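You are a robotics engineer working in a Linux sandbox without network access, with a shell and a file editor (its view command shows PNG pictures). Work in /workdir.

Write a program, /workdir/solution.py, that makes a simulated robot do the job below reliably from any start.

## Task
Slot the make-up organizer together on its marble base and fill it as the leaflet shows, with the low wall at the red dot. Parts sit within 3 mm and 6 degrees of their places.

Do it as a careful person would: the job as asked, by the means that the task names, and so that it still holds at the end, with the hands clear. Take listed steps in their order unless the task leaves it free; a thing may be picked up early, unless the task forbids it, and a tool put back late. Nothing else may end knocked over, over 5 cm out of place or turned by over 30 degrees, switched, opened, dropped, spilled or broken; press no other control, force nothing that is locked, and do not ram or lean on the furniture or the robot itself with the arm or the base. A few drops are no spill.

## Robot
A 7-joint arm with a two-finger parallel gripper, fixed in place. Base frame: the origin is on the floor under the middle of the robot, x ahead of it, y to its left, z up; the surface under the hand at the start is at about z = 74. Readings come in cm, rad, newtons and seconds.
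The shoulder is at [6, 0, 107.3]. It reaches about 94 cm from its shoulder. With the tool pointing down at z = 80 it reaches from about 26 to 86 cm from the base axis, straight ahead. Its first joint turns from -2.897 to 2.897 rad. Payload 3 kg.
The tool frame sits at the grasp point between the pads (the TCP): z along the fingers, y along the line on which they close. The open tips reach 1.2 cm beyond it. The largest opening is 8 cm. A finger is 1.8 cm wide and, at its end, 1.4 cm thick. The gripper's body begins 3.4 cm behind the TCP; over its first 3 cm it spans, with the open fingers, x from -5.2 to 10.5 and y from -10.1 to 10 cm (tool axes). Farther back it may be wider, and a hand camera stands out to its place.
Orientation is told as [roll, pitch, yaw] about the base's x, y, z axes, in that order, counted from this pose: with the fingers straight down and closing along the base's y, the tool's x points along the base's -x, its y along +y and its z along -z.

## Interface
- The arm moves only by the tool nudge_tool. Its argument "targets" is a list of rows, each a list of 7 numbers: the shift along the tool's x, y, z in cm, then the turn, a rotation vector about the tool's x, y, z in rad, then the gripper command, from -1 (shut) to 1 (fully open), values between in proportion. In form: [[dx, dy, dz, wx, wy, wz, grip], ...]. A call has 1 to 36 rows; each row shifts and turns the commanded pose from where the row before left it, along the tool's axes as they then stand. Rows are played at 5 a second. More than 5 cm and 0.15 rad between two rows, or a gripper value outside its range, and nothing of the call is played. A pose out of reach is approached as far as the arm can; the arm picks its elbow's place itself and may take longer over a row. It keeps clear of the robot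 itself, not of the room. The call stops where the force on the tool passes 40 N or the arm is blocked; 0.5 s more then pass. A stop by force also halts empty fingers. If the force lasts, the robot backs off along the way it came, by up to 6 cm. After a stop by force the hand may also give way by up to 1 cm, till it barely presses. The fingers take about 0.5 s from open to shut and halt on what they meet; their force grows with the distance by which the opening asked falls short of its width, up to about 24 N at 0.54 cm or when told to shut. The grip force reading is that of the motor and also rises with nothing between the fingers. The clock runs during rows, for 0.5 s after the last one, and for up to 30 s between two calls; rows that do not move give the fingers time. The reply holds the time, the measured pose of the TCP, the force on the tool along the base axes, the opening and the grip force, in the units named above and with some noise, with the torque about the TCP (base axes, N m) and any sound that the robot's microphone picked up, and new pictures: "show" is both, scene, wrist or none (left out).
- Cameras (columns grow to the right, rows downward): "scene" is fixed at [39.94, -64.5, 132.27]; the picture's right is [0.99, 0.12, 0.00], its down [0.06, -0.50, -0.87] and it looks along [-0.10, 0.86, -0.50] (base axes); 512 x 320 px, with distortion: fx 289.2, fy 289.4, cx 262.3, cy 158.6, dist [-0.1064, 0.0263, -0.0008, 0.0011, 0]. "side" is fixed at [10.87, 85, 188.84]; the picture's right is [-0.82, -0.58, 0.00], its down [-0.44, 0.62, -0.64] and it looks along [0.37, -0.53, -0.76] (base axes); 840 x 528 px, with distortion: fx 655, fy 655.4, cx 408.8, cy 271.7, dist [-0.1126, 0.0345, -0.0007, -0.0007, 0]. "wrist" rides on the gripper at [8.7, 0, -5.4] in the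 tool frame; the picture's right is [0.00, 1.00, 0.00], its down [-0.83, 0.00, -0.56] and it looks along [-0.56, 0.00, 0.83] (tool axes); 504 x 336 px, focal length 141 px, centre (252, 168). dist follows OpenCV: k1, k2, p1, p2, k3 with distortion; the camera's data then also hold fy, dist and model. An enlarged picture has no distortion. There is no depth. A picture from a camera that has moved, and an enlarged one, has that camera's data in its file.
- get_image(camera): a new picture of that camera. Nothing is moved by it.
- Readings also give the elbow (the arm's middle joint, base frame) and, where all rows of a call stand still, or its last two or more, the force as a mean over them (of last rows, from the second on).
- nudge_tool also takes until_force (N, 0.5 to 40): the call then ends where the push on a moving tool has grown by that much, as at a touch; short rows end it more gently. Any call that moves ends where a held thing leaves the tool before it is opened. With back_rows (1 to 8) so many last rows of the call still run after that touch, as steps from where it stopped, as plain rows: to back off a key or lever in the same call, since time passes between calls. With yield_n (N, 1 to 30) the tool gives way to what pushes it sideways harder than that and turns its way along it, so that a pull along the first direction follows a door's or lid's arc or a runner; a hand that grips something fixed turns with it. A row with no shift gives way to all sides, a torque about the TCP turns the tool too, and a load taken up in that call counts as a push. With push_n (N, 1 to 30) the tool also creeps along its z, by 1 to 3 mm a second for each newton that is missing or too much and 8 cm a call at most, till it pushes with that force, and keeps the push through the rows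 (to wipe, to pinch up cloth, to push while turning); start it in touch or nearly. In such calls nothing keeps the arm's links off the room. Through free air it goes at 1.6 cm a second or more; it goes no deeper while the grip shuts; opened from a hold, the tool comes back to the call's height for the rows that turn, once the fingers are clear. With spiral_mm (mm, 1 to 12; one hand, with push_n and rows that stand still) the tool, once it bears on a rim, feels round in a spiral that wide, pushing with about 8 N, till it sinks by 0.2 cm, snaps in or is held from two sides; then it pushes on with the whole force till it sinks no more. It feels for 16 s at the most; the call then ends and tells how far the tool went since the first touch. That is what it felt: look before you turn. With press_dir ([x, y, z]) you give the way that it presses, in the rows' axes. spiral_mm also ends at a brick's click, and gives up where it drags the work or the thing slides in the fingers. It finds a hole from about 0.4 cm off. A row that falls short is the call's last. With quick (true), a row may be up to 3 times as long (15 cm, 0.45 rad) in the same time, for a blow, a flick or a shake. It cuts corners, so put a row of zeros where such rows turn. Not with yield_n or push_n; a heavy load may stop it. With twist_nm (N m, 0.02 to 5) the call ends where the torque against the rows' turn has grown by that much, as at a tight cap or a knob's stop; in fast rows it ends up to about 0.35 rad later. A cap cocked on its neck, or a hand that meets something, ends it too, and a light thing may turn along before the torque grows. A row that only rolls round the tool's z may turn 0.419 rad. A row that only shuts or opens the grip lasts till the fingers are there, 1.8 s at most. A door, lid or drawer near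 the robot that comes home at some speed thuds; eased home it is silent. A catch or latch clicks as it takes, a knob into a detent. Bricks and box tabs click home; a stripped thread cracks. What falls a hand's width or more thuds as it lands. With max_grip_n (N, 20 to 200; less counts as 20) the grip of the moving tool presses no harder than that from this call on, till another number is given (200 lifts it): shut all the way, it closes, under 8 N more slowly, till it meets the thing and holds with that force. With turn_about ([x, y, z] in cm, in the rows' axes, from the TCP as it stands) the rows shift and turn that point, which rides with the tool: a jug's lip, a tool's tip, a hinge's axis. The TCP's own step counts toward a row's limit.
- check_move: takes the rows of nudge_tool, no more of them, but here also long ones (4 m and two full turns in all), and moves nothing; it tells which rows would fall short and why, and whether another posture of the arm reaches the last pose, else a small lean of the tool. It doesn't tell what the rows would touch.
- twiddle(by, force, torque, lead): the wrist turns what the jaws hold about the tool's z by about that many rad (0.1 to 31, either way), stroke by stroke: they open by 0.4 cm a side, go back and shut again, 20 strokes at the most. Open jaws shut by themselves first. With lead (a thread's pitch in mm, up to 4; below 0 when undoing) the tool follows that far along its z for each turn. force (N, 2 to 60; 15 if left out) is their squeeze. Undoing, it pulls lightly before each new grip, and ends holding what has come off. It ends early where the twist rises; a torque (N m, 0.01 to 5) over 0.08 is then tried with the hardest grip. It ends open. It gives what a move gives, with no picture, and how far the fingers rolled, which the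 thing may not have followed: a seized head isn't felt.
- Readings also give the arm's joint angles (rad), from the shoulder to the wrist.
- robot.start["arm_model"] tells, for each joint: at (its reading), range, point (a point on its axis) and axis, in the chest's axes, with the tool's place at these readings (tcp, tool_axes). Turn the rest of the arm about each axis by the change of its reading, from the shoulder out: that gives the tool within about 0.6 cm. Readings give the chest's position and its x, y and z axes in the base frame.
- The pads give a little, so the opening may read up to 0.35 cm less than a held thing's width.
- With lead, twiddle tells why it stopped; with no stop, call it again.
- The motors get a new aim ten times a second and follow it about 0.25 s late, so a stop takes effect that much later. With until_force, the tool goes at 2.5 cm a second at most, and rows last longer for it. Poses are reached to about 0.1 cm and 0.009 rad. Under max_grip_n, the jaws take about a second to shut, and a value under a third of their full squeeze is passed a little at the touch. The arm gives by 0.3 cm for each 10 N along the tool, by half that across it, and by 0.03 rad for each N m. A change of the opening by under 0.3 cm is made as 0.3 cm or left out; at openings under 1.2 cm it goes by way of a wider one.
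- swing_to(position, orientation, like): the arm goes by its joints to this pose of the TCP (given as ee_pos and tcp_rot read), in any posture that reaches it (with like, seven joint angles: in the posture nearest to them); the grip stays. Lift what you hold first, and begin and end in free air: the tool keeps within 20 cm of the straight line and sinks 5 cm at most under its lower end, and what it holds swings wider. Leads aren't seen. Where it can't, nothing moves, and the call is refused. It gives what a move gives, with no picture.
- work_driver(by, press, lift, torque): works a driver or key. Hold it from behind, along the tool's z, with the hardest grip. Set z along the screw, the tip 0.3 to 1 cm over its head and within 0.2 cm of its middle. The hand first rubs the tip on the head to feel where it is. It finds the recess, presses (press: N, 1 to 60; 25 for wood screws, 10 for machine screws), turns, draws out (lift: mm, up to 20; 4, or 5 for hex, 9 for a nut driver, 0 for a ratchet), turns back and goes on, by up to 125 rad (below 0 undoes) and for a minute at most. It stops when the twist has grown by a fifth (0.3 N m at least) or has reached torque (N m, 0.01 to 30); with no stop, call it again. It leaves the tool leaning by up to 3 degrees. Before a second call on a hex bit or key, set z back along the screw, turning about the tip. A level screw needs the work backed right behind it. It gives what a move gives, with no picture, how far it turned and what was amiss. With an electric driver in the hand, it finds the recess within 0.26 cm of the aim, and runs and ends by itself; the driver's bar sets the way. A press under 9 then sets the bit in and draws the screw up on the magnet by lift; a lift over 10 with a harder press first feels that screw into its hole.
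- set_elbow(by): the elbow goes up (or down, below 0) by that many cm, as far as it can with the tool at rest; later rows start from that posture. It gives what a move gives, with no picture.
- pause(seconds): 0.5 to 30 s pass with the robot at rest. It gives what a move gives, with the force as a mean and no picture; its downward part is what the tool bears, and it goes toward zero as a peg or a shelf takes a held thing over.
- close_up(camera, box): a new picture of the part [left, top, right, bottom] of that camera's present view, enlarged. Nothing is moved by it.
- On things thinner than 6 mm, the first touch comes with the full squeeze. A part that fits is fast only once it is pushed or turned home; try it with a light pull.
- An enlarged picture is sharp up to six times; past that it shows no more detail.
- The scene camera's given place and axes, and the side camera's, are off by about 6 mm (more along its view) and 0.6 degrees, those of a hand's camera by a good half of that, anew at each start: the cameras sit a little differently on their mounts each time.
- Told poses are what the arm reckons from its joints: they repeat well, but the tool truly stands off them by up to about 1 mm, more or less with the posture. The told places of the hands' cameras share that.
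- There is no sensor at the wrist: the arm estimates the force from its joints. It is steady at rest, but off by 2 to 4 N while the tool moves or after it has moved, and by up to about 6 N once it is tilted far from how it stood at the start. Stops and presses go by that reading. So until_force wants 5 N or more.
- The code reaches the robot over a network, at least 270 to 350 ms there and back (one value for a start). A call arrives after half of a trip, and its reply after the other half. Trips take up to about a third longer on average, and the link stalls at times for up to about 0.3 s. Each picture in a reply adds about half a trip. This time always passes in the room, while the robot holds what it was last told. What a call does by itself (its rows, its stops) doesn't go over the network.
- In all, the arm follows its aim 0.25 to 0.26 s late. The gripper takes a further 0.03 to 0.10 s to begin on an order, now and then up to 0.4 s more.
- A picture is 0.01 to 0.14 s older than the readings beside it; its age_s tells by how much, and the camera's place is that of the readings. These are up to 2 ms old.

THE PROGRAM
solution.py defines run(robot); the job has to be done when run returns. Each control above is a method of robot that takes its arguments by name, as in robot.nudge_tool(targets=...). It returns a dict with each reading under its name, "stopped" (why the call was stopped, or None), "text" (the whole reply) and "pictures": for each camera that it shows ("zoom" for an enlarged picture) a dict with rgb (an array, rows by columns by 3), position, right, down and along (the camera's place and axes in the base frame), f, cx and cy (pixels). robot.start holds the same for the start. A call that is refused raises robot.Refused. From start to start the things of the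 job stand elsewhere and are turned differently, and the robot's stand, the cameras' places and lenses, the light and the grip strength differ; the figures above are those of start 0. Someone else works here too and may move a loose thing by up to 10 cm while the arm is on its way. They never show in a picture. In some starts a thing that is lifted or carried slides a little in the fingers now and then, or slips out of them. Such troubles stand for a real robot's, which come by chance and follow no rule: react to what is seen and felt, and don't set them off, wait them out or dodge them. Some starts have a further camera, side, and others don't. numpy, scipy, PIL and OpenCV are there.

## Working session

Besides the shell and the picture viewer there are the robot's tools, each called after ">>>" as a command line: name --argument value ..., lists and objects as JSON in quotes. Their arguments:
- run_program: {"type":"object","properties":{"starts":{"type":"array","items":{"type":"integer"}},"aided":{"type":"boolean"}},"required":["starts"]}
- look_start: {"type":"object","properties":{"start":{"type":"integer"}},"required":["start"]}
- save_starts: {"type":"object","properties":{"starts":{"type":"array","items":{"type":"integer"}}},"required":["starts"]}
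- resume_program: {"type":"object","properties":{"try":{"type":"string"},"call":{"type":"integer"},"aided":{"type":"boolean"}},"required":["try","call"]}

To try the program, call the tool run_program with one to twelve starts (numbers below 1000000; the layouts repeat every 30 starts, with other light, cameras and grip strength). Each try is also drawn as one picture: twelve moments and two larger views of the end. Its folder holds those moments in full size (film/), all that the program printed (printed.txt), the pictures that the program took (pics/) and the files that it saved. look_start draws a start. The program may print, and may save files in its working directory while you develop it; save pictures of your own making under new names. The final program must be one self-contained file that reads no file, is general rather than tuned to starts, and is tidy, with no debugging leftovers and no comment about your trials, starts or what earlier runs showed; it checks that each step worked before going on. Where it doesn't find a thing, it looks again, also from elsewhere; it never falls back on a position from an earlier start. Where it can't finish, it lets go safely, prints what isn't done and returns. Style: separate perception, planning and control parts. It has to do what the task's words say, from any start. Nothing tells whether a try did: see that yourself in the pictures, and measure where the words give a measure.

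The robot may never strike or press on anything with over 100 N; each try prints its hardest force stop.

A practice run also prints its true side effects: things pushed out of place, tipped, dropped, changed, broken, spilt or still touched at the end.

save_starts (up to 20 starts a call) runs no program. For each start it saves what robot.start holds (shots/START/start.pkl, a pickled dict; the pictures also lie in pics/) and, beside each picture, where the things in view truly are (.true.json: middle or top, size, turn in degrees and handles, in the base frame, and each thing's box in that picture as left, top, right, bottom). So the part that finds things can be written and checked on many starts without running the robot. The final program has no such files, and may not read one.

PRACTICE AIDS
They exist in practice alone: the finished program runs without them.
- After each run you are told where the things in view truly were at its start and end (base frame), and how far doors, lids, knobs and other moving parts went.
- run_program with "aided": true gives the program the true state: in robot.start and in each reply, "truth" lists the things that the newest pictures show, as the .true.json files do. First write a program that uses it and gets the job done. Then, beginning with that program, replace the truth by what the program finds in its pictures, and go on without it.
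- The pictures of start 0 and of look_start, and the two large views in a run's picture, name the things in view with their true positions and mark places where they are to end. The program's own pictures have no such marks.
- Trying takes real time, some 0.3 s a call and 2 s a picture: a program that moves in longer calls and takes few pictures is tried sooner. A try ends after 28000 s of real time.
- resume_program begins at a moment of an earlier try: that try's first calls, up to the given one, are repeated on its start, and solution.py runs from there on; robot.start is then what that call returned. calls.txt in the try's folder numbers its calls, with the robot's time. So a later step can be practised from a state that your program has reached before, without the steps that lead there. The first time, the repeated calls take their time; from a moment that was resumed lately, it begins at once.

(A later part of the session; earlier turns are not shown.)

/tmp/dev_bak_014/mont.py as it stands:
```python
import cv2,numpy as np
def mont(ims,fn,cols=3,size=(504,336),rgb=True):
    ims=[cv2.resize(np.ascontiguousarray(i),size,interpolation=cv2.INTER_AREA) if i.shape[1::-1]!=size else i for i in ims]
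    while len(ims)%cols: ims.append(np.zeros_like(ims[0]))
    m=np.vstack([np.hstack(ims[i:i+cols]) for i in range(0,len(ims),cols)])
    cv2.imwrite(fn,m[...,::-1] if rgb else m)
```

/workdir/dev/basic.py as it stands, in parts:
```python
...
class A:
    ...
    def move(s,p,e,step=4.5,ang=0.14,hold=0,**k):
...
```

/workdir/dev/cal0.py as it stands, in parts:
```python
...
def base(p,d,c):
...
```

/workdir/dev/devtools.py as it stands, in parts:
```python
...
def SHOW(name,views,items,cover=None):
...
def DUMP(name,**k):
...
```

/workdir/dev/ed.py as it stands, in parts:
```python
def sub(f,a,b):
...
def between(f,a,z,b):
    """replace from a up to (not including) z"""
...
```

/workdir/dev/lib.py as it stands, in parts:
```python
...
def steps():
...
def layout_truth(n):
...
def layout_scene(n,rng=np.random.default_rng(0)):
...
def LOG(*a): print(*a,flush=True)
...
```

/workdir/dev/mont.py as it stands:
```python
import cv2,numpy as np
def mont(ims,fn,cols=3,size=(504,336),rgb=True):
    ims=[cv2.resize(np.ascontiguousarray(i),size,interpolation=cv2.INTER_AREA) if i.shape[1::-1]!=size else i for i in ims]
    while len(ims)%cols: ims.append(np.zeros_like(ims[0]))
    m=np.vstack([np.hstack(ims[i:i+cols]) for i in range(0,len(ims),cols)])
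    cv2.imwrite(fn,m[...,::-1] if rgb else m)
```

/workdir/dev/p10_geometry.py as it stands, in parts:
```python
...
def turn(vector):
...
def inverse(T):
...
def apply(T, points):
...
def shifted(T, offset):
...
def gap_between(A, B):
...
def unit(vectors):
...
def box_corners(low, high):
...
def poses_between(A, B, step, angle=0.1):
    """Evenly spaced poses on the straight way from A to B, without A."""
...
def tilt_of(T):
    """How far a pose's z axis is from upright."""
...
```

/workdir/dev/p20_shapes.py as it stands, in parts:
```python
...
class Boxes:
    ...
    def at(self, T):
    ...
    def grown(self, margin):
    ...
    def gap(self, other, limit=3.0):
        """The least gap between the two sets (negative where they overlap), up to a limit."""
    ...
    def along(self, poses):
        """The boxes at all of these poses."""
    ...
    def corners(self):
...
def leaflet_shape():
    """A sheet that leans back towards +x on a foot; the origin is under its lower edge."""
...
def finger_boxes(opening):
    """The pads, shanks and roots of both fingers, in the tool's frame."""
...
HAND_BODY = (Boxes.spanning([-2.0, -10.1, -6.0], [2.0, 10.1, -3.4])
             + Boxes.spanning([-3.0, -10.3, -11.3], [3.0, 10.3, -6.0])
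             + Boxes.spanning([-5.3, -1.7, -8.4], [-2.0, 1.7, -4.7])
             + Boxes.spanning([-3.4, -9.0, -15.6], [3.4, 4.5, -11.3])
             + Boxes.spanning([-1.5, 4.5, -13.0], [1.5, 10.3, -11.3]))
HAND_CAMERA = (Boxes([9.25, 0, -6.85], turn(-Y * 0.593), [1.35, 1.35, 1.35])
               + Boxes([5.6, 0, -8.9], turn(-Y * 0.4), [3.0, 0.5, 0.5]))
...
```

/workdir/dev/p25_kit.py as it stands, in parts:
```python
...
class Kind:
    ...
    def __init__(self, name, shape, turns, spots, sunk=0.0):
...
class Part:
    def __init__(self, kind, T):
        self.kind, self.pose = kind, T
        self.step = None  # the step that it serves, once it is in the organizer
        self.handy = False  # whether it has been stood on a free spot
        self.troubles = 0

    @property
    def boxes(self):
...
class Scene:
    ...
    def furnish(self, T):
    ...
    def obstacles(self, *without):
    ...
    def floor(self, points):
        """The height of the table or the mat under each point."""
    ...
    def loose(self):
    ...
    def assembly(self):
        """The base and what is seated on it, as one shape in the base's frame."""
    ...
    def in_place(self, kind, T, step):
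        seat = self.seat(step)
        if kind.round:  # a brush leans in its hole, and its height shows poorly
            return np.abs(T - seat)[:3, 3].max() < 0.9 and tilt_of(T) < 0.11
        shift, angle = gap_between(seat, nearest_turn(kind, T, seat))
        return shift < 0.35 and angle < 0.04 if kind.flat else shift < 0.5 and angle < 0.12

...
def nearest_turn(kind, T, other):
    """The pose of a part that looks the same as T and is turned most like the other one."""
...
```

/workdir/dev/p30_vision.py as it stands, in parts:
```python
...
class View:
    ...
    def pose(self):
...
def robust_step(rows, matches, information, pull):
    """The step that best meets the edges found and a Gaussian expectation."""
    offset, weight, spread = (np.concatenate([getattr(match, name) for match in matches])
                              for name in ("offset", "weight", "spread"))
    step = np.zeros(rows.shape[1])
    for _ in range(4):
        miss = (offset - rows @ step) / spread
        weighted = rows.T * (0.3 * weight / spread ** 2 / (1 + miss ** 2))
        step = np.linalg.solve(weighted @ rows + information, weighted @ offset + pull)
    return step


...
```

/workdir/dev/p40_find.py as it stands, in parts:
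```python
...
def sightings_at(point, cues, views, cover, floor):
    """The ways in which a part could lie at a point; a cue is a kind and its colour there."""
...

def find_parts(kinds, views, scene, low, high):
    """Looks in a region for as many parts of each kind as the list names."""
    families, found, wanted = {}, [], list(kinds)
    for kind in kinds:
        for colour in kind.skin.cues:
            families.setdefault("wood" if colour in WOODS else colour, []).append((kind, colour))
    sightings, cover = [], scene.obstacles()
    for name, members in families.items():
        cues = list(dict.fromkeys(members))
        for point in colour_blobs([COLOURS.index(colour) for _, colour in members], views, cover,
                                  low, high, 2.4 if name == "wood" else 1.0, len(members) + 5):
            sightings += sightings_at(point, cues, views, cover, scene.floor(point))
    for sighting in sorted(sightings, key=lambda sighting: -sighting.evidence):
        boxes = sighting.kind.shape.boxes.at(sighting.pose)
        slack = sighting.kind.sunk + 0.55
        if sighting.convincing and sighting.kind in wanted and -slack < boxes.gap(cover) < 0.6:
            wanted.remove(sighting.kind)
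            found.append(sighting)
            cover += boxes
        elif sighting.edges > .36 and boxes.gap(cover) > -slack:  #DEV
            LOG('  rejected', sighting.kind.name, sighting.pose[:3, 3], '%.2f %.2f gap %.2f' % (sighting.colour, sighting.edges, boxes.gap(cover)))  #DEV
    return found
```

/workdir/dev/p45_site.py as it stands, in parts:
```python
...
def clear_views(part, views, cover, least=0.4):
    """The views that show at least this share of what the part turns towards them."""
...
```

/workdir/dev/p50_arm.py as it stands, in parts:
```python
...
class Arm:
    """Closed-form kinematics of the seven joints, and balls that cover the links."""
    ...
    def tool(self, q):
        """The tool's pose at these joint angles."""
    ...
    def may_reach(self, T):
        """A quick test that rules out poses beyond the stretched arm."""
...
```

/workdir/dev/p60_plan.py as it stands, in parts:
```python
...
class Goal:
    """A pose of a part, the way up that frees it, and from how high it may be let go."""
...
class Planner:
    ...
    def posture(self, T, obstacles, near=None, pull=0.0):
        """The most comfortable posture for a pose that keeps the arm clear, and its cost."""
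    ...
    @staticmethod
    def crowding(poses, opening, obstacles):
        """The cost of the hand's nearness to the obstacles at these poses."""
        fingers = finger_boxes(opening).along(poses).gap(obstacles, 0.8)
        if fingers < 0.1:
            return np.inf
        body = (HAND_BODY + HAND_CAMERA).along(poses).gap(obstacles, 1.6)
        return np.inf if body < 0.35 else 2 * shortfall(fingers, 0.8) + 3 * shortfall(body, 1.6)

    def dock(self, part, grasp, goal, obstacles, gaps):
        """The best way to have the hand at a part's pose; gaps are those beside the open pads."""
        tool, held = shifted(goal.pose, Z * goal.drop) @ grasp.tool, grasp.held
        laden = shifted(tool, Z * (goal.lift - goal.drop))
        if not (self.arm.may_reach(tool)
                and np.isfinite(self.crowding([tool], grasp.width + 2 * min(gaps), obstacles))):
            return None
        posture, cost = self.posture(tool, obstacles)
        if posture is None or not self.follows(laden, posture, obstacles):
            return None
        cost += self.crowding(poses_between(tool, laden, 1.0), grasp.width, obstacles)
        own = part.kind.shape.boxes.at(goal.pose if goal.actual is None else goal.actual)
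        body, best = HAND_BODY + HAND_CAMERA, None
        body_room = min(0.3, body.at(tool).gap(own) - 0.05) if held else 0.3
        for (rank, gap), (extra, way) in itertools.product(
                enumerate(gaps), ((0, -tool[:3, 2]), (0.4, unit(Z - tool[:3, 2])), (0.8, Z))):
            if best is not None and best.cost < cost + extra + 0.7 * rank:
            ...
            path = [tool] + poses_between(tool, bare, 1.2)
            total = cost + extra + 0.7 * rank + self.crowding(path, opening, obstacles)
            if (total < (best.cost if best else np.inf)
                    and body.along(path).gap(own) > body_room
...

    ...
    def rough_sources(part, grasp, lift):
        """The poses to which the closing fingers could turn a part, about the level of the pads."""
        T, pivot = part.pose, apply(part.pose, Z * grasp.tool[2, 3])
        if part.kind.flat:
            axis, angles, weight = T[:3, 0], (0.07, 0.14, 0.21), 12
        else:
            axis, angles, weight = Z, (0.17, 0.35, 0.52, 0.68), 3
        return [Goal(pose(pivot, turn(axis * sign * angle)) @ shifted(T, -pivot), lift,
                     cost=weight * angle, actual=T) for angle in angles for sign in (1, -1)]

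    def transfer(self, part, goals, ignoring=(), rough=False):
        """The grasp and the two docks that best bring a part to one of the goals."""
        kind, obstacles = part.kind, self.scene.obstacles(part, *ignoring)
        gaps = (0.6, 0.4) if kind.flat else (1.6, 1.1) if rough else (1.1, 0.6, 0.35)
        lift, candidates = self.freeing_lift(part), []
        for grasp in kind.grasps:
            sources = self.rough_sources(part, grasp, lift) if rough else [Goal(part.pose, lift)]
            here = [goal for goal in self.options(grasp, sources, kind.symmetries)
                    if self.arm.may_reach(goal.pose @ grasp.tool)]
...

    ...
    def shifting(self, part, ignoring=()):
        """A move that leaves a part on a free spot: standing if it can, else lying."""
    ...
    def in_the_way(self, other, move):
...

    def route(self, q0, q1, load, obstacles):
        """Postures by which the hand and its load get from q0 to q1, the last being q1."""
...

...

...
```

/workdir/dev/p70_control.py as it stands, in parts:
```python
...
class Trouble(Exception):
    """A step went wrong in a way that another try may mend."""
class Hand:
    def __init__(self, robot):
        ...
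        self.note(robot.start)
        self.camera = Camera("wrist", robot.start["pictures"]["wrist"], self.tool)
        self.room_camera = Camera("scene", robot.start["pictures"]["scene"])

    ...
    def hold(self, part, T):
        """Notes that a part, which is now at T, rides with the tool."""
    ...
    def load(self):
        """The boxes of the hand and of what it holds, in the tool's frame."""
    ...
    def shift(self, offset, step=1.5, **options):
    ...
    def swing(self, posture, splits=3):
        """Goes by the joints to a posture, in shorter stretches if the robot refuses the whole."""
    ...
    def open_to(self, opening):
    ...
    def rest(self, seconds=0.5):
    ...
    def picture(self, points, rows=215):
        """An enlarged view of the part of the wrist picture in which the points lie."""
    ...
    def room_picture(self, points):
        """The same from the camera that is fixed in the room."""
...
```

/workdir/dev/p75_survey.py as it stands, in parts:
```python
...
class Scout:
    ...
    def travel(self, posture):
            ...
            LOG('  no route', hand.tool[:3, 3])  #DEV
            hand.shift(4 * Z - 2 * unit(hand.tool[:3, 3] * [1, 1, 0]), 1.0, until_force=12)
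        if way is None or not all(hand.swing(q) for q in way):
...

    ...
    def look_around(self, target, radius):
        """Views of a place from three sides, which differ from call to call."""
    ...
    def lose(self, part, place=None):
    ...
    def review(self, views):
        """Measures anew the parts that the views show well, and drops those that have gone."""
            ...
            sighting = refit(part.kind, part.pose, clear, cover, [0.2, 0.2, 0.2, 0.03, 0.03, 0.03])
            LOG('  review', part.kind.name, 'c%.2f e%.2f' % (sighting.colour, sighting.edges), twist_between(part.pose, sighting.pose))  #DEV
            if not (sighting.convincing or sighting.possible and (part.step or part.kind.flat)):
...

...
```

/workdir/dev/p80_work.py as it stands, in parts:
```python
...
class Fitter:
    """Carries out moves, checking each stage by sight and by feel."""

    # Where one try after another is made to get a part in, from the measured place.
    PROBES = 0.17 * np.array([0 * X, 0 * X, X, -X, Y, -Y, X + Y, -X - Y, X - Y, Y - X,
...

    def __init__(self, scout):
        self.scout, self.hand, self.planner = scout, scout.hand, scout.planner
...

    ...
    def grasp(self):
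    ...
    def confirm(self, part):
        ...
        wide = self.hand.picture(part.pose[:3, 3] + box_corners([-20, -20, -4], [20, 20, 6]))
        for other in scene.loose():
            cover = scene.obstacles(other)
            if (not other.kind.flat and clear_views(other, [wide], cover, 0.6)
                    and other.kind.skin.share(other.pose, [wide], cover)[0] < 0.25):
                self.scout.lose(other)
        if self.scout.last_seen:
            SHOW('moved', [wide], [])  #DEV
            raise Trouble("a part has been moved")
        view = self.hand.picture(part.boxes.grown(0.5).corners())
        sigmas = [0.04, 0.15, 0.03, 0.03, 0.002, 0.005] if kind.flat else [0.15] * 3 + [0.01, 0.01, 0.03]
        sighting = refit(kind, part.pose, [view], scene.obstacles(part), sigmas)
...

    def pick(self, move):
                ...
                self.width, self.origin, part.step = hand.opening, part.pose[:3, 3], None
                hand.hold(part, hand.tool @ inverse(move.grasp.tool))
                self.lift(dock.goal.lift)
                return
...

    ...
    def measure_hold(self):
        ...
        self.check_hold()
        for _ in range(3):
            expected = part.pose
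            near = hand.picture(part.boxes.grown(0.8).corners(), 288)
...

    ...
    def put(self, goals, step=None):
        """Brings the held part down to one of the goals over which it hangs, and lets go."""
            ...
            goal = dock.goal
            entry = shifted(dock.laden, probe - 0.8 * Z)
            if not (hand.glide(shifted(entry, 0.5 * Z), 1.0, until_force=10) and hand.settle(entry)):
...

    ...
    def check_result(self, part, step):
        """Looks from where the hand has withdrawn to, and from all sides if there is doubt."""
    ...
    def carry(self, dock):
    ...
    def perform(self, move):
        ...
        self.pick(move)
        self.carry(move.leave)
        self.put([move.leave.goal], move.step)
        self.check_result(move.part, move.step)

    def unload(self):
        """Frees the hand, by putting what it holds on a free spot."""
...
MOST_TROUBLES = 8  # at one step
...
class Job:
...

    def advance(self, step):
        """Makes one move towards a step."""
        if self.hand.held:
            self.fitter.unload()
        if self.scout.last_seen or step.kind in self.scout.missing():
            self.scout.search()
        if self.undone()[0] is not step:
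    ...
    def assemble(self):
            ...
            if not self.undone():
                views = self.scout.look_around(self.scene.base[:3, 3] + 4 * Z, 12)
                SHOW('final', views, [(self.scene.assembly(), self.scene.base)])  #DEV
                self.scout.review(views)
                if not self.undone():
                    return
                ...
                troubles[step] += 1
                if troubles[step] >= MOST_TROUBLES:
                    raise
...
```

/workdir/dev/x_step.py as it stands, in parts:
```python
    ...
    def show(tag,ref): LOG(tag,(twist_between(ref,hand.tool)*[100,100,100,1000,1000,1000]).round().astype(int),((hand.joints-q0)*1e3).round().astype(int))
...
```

View /workdir/pics/a.png

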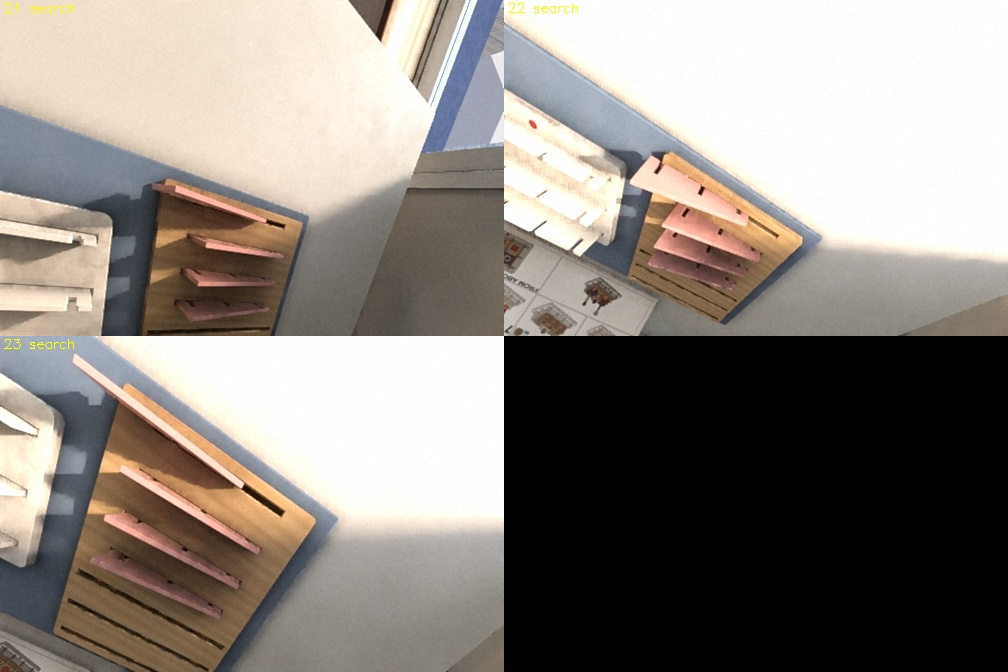

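```bash
cd /workdir/dev; cat ed.py build.py; python3 - <<'E'
from ed import *
# vouching and probes
sub('p25_kit.py','''        self.troubles = 0
''','''        self.vouched = False  # whether a close look has set a doubt about it right
        self.troubles = 0
''')
between('p80_work.py','''        for other in scene.loose():
            cover = scene.obstacles(other)''','''        view = self.hand.picture(part.boxes.grown(0.5).corners())
        sigmas''','''        for other in scene.loose():
            if not other.vouched and seems_gone(other, wide, scene.obstacles(other)):
                SHOW('moved', [wide], [(other.kind.shape, other.pose)])  #DEV
                other.vouched = True
                self.scout.review(self.scout.look_around(other.pose[:3, 3], 12))
                raise Trouble(f"the {other.kind.name} seems to have been moved")
''')
open('p45_site.py','a').write('''

def seems_gone(part, view, cover):
    """Whether a view from close by lacks a part's colours where they should show."""
    share, area = part.kind.skin.share(part.pose, [view], cover)
    return (not part.kind.flat and np.linalg.norm(part.pose[:3, 3] - view.eye) < 40
            and share < 0.25 and area > 4 and bool(clear_views(part, [view], cover, 0.6)))
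''')
sub('p25_kit.py','return shift < 0.35 and angle < 0.04 if kind.flat','return shift < 0.3 and angle < 0.021 if kind.flat')
between('p80_work.py','    # Where one try after another','    def __init__(self, scout):','''    # Where one try after another is made to get a part in: along it and across it.
    PROBES = np.array([0 * X, 0 * X, X, -X, Y, -Y, 2 * X, -2 * X, X + Y, -X - Y, X - Y, Y - X,
                       2 * Y, -2 * Y]) * [0.2, 0.17, 0]

''')
sub('p80_work.py','''            entry = shifted(dock.laden, probe - 0.8 * Z)''','''            along = unit(np.cross(goal.pose[:3, 1], Z))
            entry = shifted(dock.laden, np.c_[along, np.cross(Z, along), Z] @ (probe - 0.8 * Z))''')
# relaxed room for what is already held
sub('p60_plan.py','''    def crowding(poses, opening, obstacles):
        """The cost of the hand's nearness to the obstacles at these poses."""
        fingers = finger_boxes(opening).along(poses).gap(obstacles, 0.8)
        if fingers < 0.1:
            return np.inf
        body = (HAND_BODY + HAND_CAMERA).along(poses).gap(obstacles, 1.6)
        return np.inf if body < 0.35 else''','''    def crowding(poses, opening, obstacles, held=False):
        """The cost of the hand's nearness to the obstacles at these poses.

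        A plan keeps some room in reserve, which may be used up once the part is held.
        """
        fingers = finger_boxes(opening).along(poses).gap(obstacles, 0.8)
        if fingers < (-0.1 if held else 0.1):
            return np.inf
        body = (HAND_BODY + HAND_CAMERA).along(poses).gap(obstacles, 1.6)
        return np.inf if body < (0.05 if held else 0.35) else''')
sub('p60_plan.py','''        if not (self.arm.may_reach(tool)
                and np.isfinite(self.crowding([tool], grasp.width + 2 * min(gaps), obstacles))):''','''        if not (self.arm.may_reach(tool) and np.isfinite(
                self.crowding([tool], grasp.width + 2 * min(gaps), obstacles, held))):''')
sub('p60_plan.py','cost += self.crowding(poses_between(tool, laden, 1.0), grasp.width, obstacles)','cost += self.crowding(poses_between(tool, laden, 1.0), grasp.width, obstacles, held)')
sub('p60_plan.py','self.crowding(path, opening, obstacles)\n            if (total','self.crowding(path, opening, obstacles, held)\n            if (total')
between('p60_plan.py','''        T, pivot = part.pose, apply(part.pose, Z * grasp.tool[2, 3])''','    def transfer(','''        T, pivot = part.pose, apply(part.pose, Z * grasp.tool[2, 3])
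        if part.kind.flat:
            axis, costs = T[:3, 0], {angle: 12 * angle for angle in (0.07, 0.14, 0.21)}
        else:
            # A pad that stops short of a corner squeezes the part away like a pip.
            ahead = np.cross(grasp.tool[:3, 1], T[2, :3])
            to_end = part.kind.shape.size @ np.abs(ahead) / 2 - abs(apply(grasp.tool, 0.3 * Z) @ ahead)
            axis, costs = Z, {}
            for angle in (0.17, 0.35, 0.52, 0.68):
                corner = grasp.width / 2 * math.sin(angle) - to_end * math.cos(angle)
                if corner < 0.5:
                    costs[angle] = 3 * angle + 8 * max(corner, 0)
        return [Goal(pose(pivot, turn(axis * sign * angle)) @ shifted(T, -pivot), lift,
                     cost=cost, actual=T) for angle, cost in costs.items() for sign in (1, -1)]

''')
sub('p80_work.py','''                hand.hold(part, hand.tool @ inverse(move.grasp.tool))
''','''                turned = hand.opening < move.grasp.width + 0.3
                hand.hold(part, hand.tool @ inverse(move.grasp.tool) if turned else part.pose)
''')
sub('p80_work.py','''        self.carry(move.leave)
        self.put([move.leave.goal], move.step)
        self.check_result(move.part, move.step)
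''','''        if move.step:
            self.carry(move.leave)
            self.put([move.leave.goal], move.step)
            self.check_result(move.part, move.step)
        else:
            self.unload()
''')
# escape
sub('p60_plan.py','''    def route(self, q0''','''    def escape(self, posture, load, obstacles):
        """The short straight way that best gets the hand and its load out of a tight place."""
        T = self.arm.tool(posture)

        def room(offset):
            q, _ = self.posture(shifted(T, offset), obstacles, posture, 8)
            if q is None or np.abs(q - posture).max() > 0.8:
                return -np.inf
            gaps = [load.at(shifted(T, offset * k / 4)).gap(obstacles, 3) for k in (1, 2, 3, 4)]
            return 4 * min(gaps) + gaps[-1] + 0.1 * offset[2]

        return max((5 * unit([x, y, 1]) for x, y in itertools.product((0, -0.5, 0.5, -1.2, 1.2), repeat=2)),
                   key=room)

    def route(self, q0''')
sub('p75_survey.py','hand.shift(4 * Z - 2 * unit(hand.tool[:3, 3] * [1, 1, 0]), 1.0, until_force=12)','hand.shift(self.planner.escape(hand.joints, hand.load, obstacles), 1.0, until_force=12)')
sub('p75_survey.py','for _ in range(3):\n            way','for _ in range(4):\n            way')
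# review: sight anew
sub('p75_survey.py','''            LOG('  review', part''','''            if sighting.edges < 0.62 and not (part.step or part.kind.flat):
                sighting = max([sighting] + sight_again(part, clear, cover, scene),
                               key=lambda other: other.evidence)
            LOG('  review', part''')
sub('p40_find.py','''def find_parts(kinds''','''def sight_again(part, views, cover, scene):
    """The ways in which a part could lie about where it is thought to be."""
    colour, spine = next(iter(part.kind.skin.cues.items()))
    point = apply(part.pose, spine.mean(0))
    return sightings_at(point, [(part.kind, colour)], views, cover, scene.floor(point))


def find_parts(kinds''')
sub('p80_work.py','''        if self.hand.held:
            self.fitter.unload()
        if self.scout.last_seen''','''        if self.hand.held:
            self.fitter.unload()
            self.inspect()
        if self.scout.last_seen''')
sub('p80_work.py','''                views = self.scout.look_around(self.scene.base[:3, 3] + 4 * Z, 12)
                SHOW('final', views, [(self.scene.assembly(), self.scene.base)])  #DEV
                self.scout.review(views)
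''','''                self.inspect()
''')
sub('p80_work.py','''    def advance(self, step):''','''    def inspect(self):
        """Checks from all sides that what has gone into the organizer is still in place."""
        views = self.scout.look_around(self.scene.base[:3, 3] + 4 * Z, 12)
        SHOW('final', views, [(self.scene.assembly(), self.scene.base)])  #DEV
        self.scout.review(views)

    def advance(self, step):''')
sub('p80_work.py','if troubles[step] >= MOST_TROUBLES:','if troubles[step] >= MOST_TROUBLES or sum(troubles.values()) >= 3 * MOST_TROUBLES:')
E
export OMP_NUM_THREADS=1 OPENBLAS_NUM_THREADS=1; (python3 t21.py $(seq 0 2 29) > o1.txt 2>&1 &); python3 t21.py $(seq 1 2 29) > o2.txt 2>&1; sleep 20; cat o1.txt o2.txt | sort -n
```

```text
def sub(f,a,b):
    f='/workdir/dev/'+f; s=open(f).read(); assert s.count(a)==1,(f,a[:60],s.count(a)); open(f,'w').write(s.replace(a,b))
def between(f,a,z,b):
    """replace from a up to (not including) z"""
    f='/workdir/dev/'+f; s=open(f).read(); assert s.count(a)==1,(f,a[:60],s.count(a)); i=s.index(a); j=len(s) if z is None else s.index(z,i+len(a)); open(f,'w').write(s[:i]+b+s[j:])
import sys,glob,re
# usage: build.py final | build.py dev [extra files]
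parts=[open(f).read().rstrip('\n') for f in sorted(glob.glob('/workdir/dev/p[0-9][0-9]_*.py'))]
if sys.argv[1]=='final':
    src='\n\n\n'.join(parts)+'\n'
    src=''.join(l for l in src.splitlines(True) if not l.rstrip().endswith('#DEV'))
else:
    src='\n\n\n'.join(parts+[open('/workdir/dev/devtools.py').read()]+[open(f).read() for f in sys.argv[2:]])+'\n'
compile(src,'solution.py','exec'); open('/workdir/solution.py','w').write(src); print(len(src.splitlines()),'lines')
0 61s >yell(5,15s) >teal(5,9s) >pale~(8,3s)
overlap pale holder
1 28s FAIL:dark holder[[89.0, -27.0]]
2 24s tall~(5,2s)
3 20s tall~(6,1s)
4 20s >dark~(11,2s)
5 39s >bott(5,1s) >yell(5,14s) >pale~(7,4s)
6 36s >pale(0,2s) >pale(1,3s) >oran(0,3s) >yell(6,8s) >teal(6,5s) >bott~(10,1s) LOOPbottle
7 21s
8 14s
9 44s tall~(5,3s) >yell(5,12s) >teal(5,9s) >pale~(6,3s)
10 23s >yell(5,9s) >teal(5,5s)
11 31s >yell(5,12s) >teal(5,8s) >red ~(5,1s)
12 29s >yell(5,9s) >teal(5,9s)
13 18s >dark~(11,2s)
14 25s >yell(5,9s) >teal(5,6s)
15 46s >yell(6,12s) >teal(5,12s) >pale~(5,3s)
16 16s
17 18s >dark~(7,3s)
18 15s
19 16s
20 34s >bott(0,3s) >yell(6,8s) >teal(6,7s)
21 21s >dark~(7,3s) >oran~(4,3s)
22 19s >dark~(9,2s)
23 21s >pale~(12,2s)
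24 27s >pale~(10,4s)
25 22s FAIL:dark holder[[94.0, -4.0]]
26 41s >yell(5,13s) >pale~(5,3s)
27 34s tall~(5,2s) >yell(5,10s) >pale~(10,2s)
28 17s >dark~(13,1s) >pale(10,1s)
29 16s
```

```bash
cd /workdir/dev; export OMP_NUM_THREADS=1 OPENBLAS_NUM_THREADS=1; cat > t32.py <<'E'
from lib import *
import lib
n=int(sys.argv[1]); name=sys.argv[2]
st=pickle.load(open(f'../shots/{n}/start.pkl','rb'))
for t in layout_truth(n):
    if t['centre'][0]>75 and 'wall' not in t['name']: print(t['name'],t['centre'],t['yaw'],t['tilt'])
for dy in (-4,-1,2):
  sc=layout_scene(n); sc.furnish(sc.base); sc.fixtures.pop('wall'); sc.fixtures['leaflet']=leaflet_shape().boxes.at(sc.base@pose([18.6,dy,-2.6]))
  pl=Planner(Arm(st),sc)
  p=max((p for p in sc.parts if p.kind.name==name),key=lambda p:np.hypot(*p.pose[:2,3]))
  print(dy,'base',sc.base[:2,3],'leaflet gap %.2f'%p.boxes.gap(sc.fixtures['leaflet']))
  for ign in ((),[q for q in sc.parts if not q.kind.flat]):
    m=pl.shifting(p,ign)
    if m: print('  ign',len(ign),'pad',m.grasp.tool[:3,3],'tilt %.0f'%(180-math.degrees(tilt_of(m.take.tool))),'angle %.2f'%gap_between(p.pose,nearest_turn(p.kind,m.take.goal.pose,p.pose))[1],'cost %.1f'%m.take.cost,[q.kind.name for q in ign if q is not p and pl.in_the_way(q,m)])
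    else: print('  ign',len(ign),None)
E
python3 t32.py 1 "dark holder" > o1.txt & python3 t32.py 25 "dark holder"; wait; cat o1.txt; grep -h "leaflet" ../runs/01[456]*/log.txt | cut -c50-130
```

```text
dark brush holder [93.5, -3.7, 77.7] -172.0 0
pale lipstick holder [76.6, 20.7, 77.5] 94.0 0
square red lipstick [78.2, -25.5, 77.7] -172.0 0
square purple lipstick [76.0, -0.9, 78.5] 90.0 0
-4 base [63.6 21. ] leaflet gap -0.50
  ign 0 None
  ign 11 None
-1 base [63.6 21. ] leaflet gap -0.01
  ign 0 None
  ign 11 None
2 base [63.6 21. ] leaflet gap 2.99
  ign 0 pad [-1.65  0.    3.56] tilt 30 angle 0.52 cost 10.8 []
  ign 11 pad [1.74 0.   3.08] tilt 52 angle 0.35 cost 4.0 ['teal brush', 'yellow brush']
dark brush holder [89.3, -26.9, 77.7] -123.0 0
square red lipstick [75.6, -13.4, 78.5] -10.0 0
square purple lipstick [76.0, -5.3, 78.5] -103.0 0
-4 base [63.6  1. ] leaflet gap -0.42
  ign 0 None
  ign 11 None
-1 base [63.6  1. ] leaflet gap 2.58
  ign 0 None
  ign 11 pad [0.24 0.   3.08] tilt 52 angle 0.52 cost 5.9 ['teal brush', 'yellow brush']
2 base [63.6  1. ] leaflet gap 3.00
  ign 0 None
  ign 11 pad [-0.18  0.    3.14] tilt 38 angle 0.68 cost 5.5 ['teal brush', 'yellow brush']
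1 -0.001] 0.59 leaflet [18.297  1.238 -2.428 -0.     0.002 -0.006] 0.56
  -0.001] 0.57 leaflet [18.478 -3.7   -2.445  0.001 -0.003  0.03 ] 0.54
   0.003] 0.53 leaflet [18.208 -0.138 -2.436  0.     0.005  0.009] 0.39
1 -0.001] 0.53 leaflet [19.581  1.568 -2.401 -0.    -0.003 -0.007] 0.41
  -0.001] 0.58 leaflet [18.32   1.244 -2.423 -0.001 -0.    -0.007] 0.58
  -0.002] 0.61 leaflet [18.321  3.295 -2.439 -0.    -0.001 -0.035] 0.46
   0.001] 0.59 leaflet [18.088 -0.778 -2.343 -0.001  0.003  0.023] 0.54
1  0.002] 0.55 leaflet [18.201 -0.14  -2.442  0.001  0.003  0.01 ] 0.41
1 -0.001] 0.54 leaflet [19.583  1.577 -2.401 -0.    -0.001 -0.006] 0.42
   0.002] 0.51 leaflet [19.284 -3.961 -2.49  -0.001  0.003 -0.013] 0.37
1 -0.001] 0.59 leaflet [18.076  4.642 -2.503 -0.001  0.005  0.034] 0.38
1 -0.001] 0.61 leaflet [18.371 -0.206 -2.406 -0.001  0.001  0.009] 0.47
   0.   ] 0.65 leaflet [19.562  1.579 -2.379 -0.    -0.    -0.003] 0.64
   0.001] 0.59 leaflet [18.945  2.448 -2.454  0.001  0.002 -0.019] 0.50
  -0.001] 0.58 leaflet [17.368  0.005 -2.408 -0.001 -0.003 -0.002] 0.61
  -0.001] 0.59 leaflet [18.543  1.123 -2.403 -0.001  0.001  0.03 ] 0.41
   0.   ] 0.54 leaflet [18.484 -3.78  -2.415 -0.001 -0.     0.029] 0.47
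   0.001] 0.66 leaflet [18.578  1.961 -2.335 -0.     0.002 -0.023] 0.59
1 -0.   ] 0.60 leaflet [17.946 -0.33  -2.475 -0.001  0.002 -0.005] 0.49
   0.001] 0.60 leaflet [17.426 -0.032 -2.431  0.     0.002  0.   ] 0.60
  -0.001] 0.60 leaflet [18.53   2.862 -2.395  0.001  0.001 -0.022] 0.46
1  0.002] 0.68 leaflet [18.605  3.742 -2.359 -0.    -0.     0.009] 0.48
  -0.001] 0.65 leaflet [19.126  1.054 -2.387 -0.001 -0.003 -0.023] 0.59
  -0.   ] 0.64 leaflet [19.063 -1.137 -2.458  0.001  0.002  0.029] 0.55
1  0.   ] 0.58 leaflet [18.529 -0.538 -2.395  0.     0.002 -0.04 ] 0.48
  -0.002] 0.59 leaflet [18.368 -1.145 -2.395  0.    -0.001 -0.008] 0.50
1 -0.001] 0.61 leaflet [18.665  0.293 -2.433 -0.001  0.002 -0.048] 0.53
1  0.   ] 0.55 leaflet [18.35  -1.527 -2.454 -0.    -0.001 -0.035] 0.44
```

```bash
cd /workdir/dev
cat > x_drop.py <<'E'
# practice only: lets go of one wall on the way
class Enough(Exception): pass
_carry=Fitter.carry; _state={}
def carry(self,dock):
    hand=self.hand
    if not _state:
        seed=int(hand.robot.start['pictures']['scene']['rgb'].sum()); _state['rng']=rng=np.random.default_rng(seed)
        _state['n']=0; _state['k']=int(rng.choice([0,0,1,1,2,2,3,3,4,5,6]))
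    if hand.held.kind.flat:
        _state['n']+=1
        if _state['n']-1==_state['k']:
            ob=self.scene.obstacles(hand.held); q,_=self.planner.posture(dock.laden,ob,dock.posture,8)
            way=[hand.joints]+self.planner.route(hand.joints,q,hand.load,ob)
            P=np.array([hand.arm.tool(w)[:3,3] for w in way]); s=np.r_[0,np.cumsum(np.linalg.norm(np.diff(P,axis=0),axis=1))]
            at=_state['rng'].uniform(.1,.8)*s[-1]
            for w,sw in zip(way[1:],s[1:]):
                if sw<at: hand.swing(w)
            hand.swing(np.array([np.interp(at,s,c) for c in np.array(way).T]))
            LOG('DROP',hand.held.kind.name,hand.held.pose[:3,3],'%.0f of %.0f'%(at,s[-1]))
            hand.open_to(1.6); hand.rest(1.0); part,hand.held=hand.held,None; self.scout.lose(part); self.scout.last_seen.append(self.origin)
            if COLLECT:
                sc=self.scene; hand.shift(5*Z); hand.open_to(4)
                place=np.r_[part.pose[:2,3],sc.table+3]
                views=self.scout.look_around(place,13)+self.scout.look_around(place,21)
                SHOW('drop',views,[])
                views.append(hand.room_picture(place+box_corners([-20,-20,-3],[20,20,6])))
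                DUMP('drop',views=views,kind=part.kind.name,place=place,base=sc.base,table=sc.table,fixtures={k:vars(v) for k,v in sc.fixtures.items()},slots=sc.slots,
                     parts=[(p.kind.name,p.pose,self.scout.steps.index(p.step) if p.step else None) for p in sc.parts],truth=hand.robot.get_image(camera='wrist').get('truth'))
                raise Enough
            raise Trouble('induced drop')
    _carry(self,dock)
Fitter.carry=carry
COLLECT=True
_run=run
def run(robot):
    try: _run(robot)
    except Enough: pass
E
python3 build.py dev x_drop.py
```

```text
2449 lines
```

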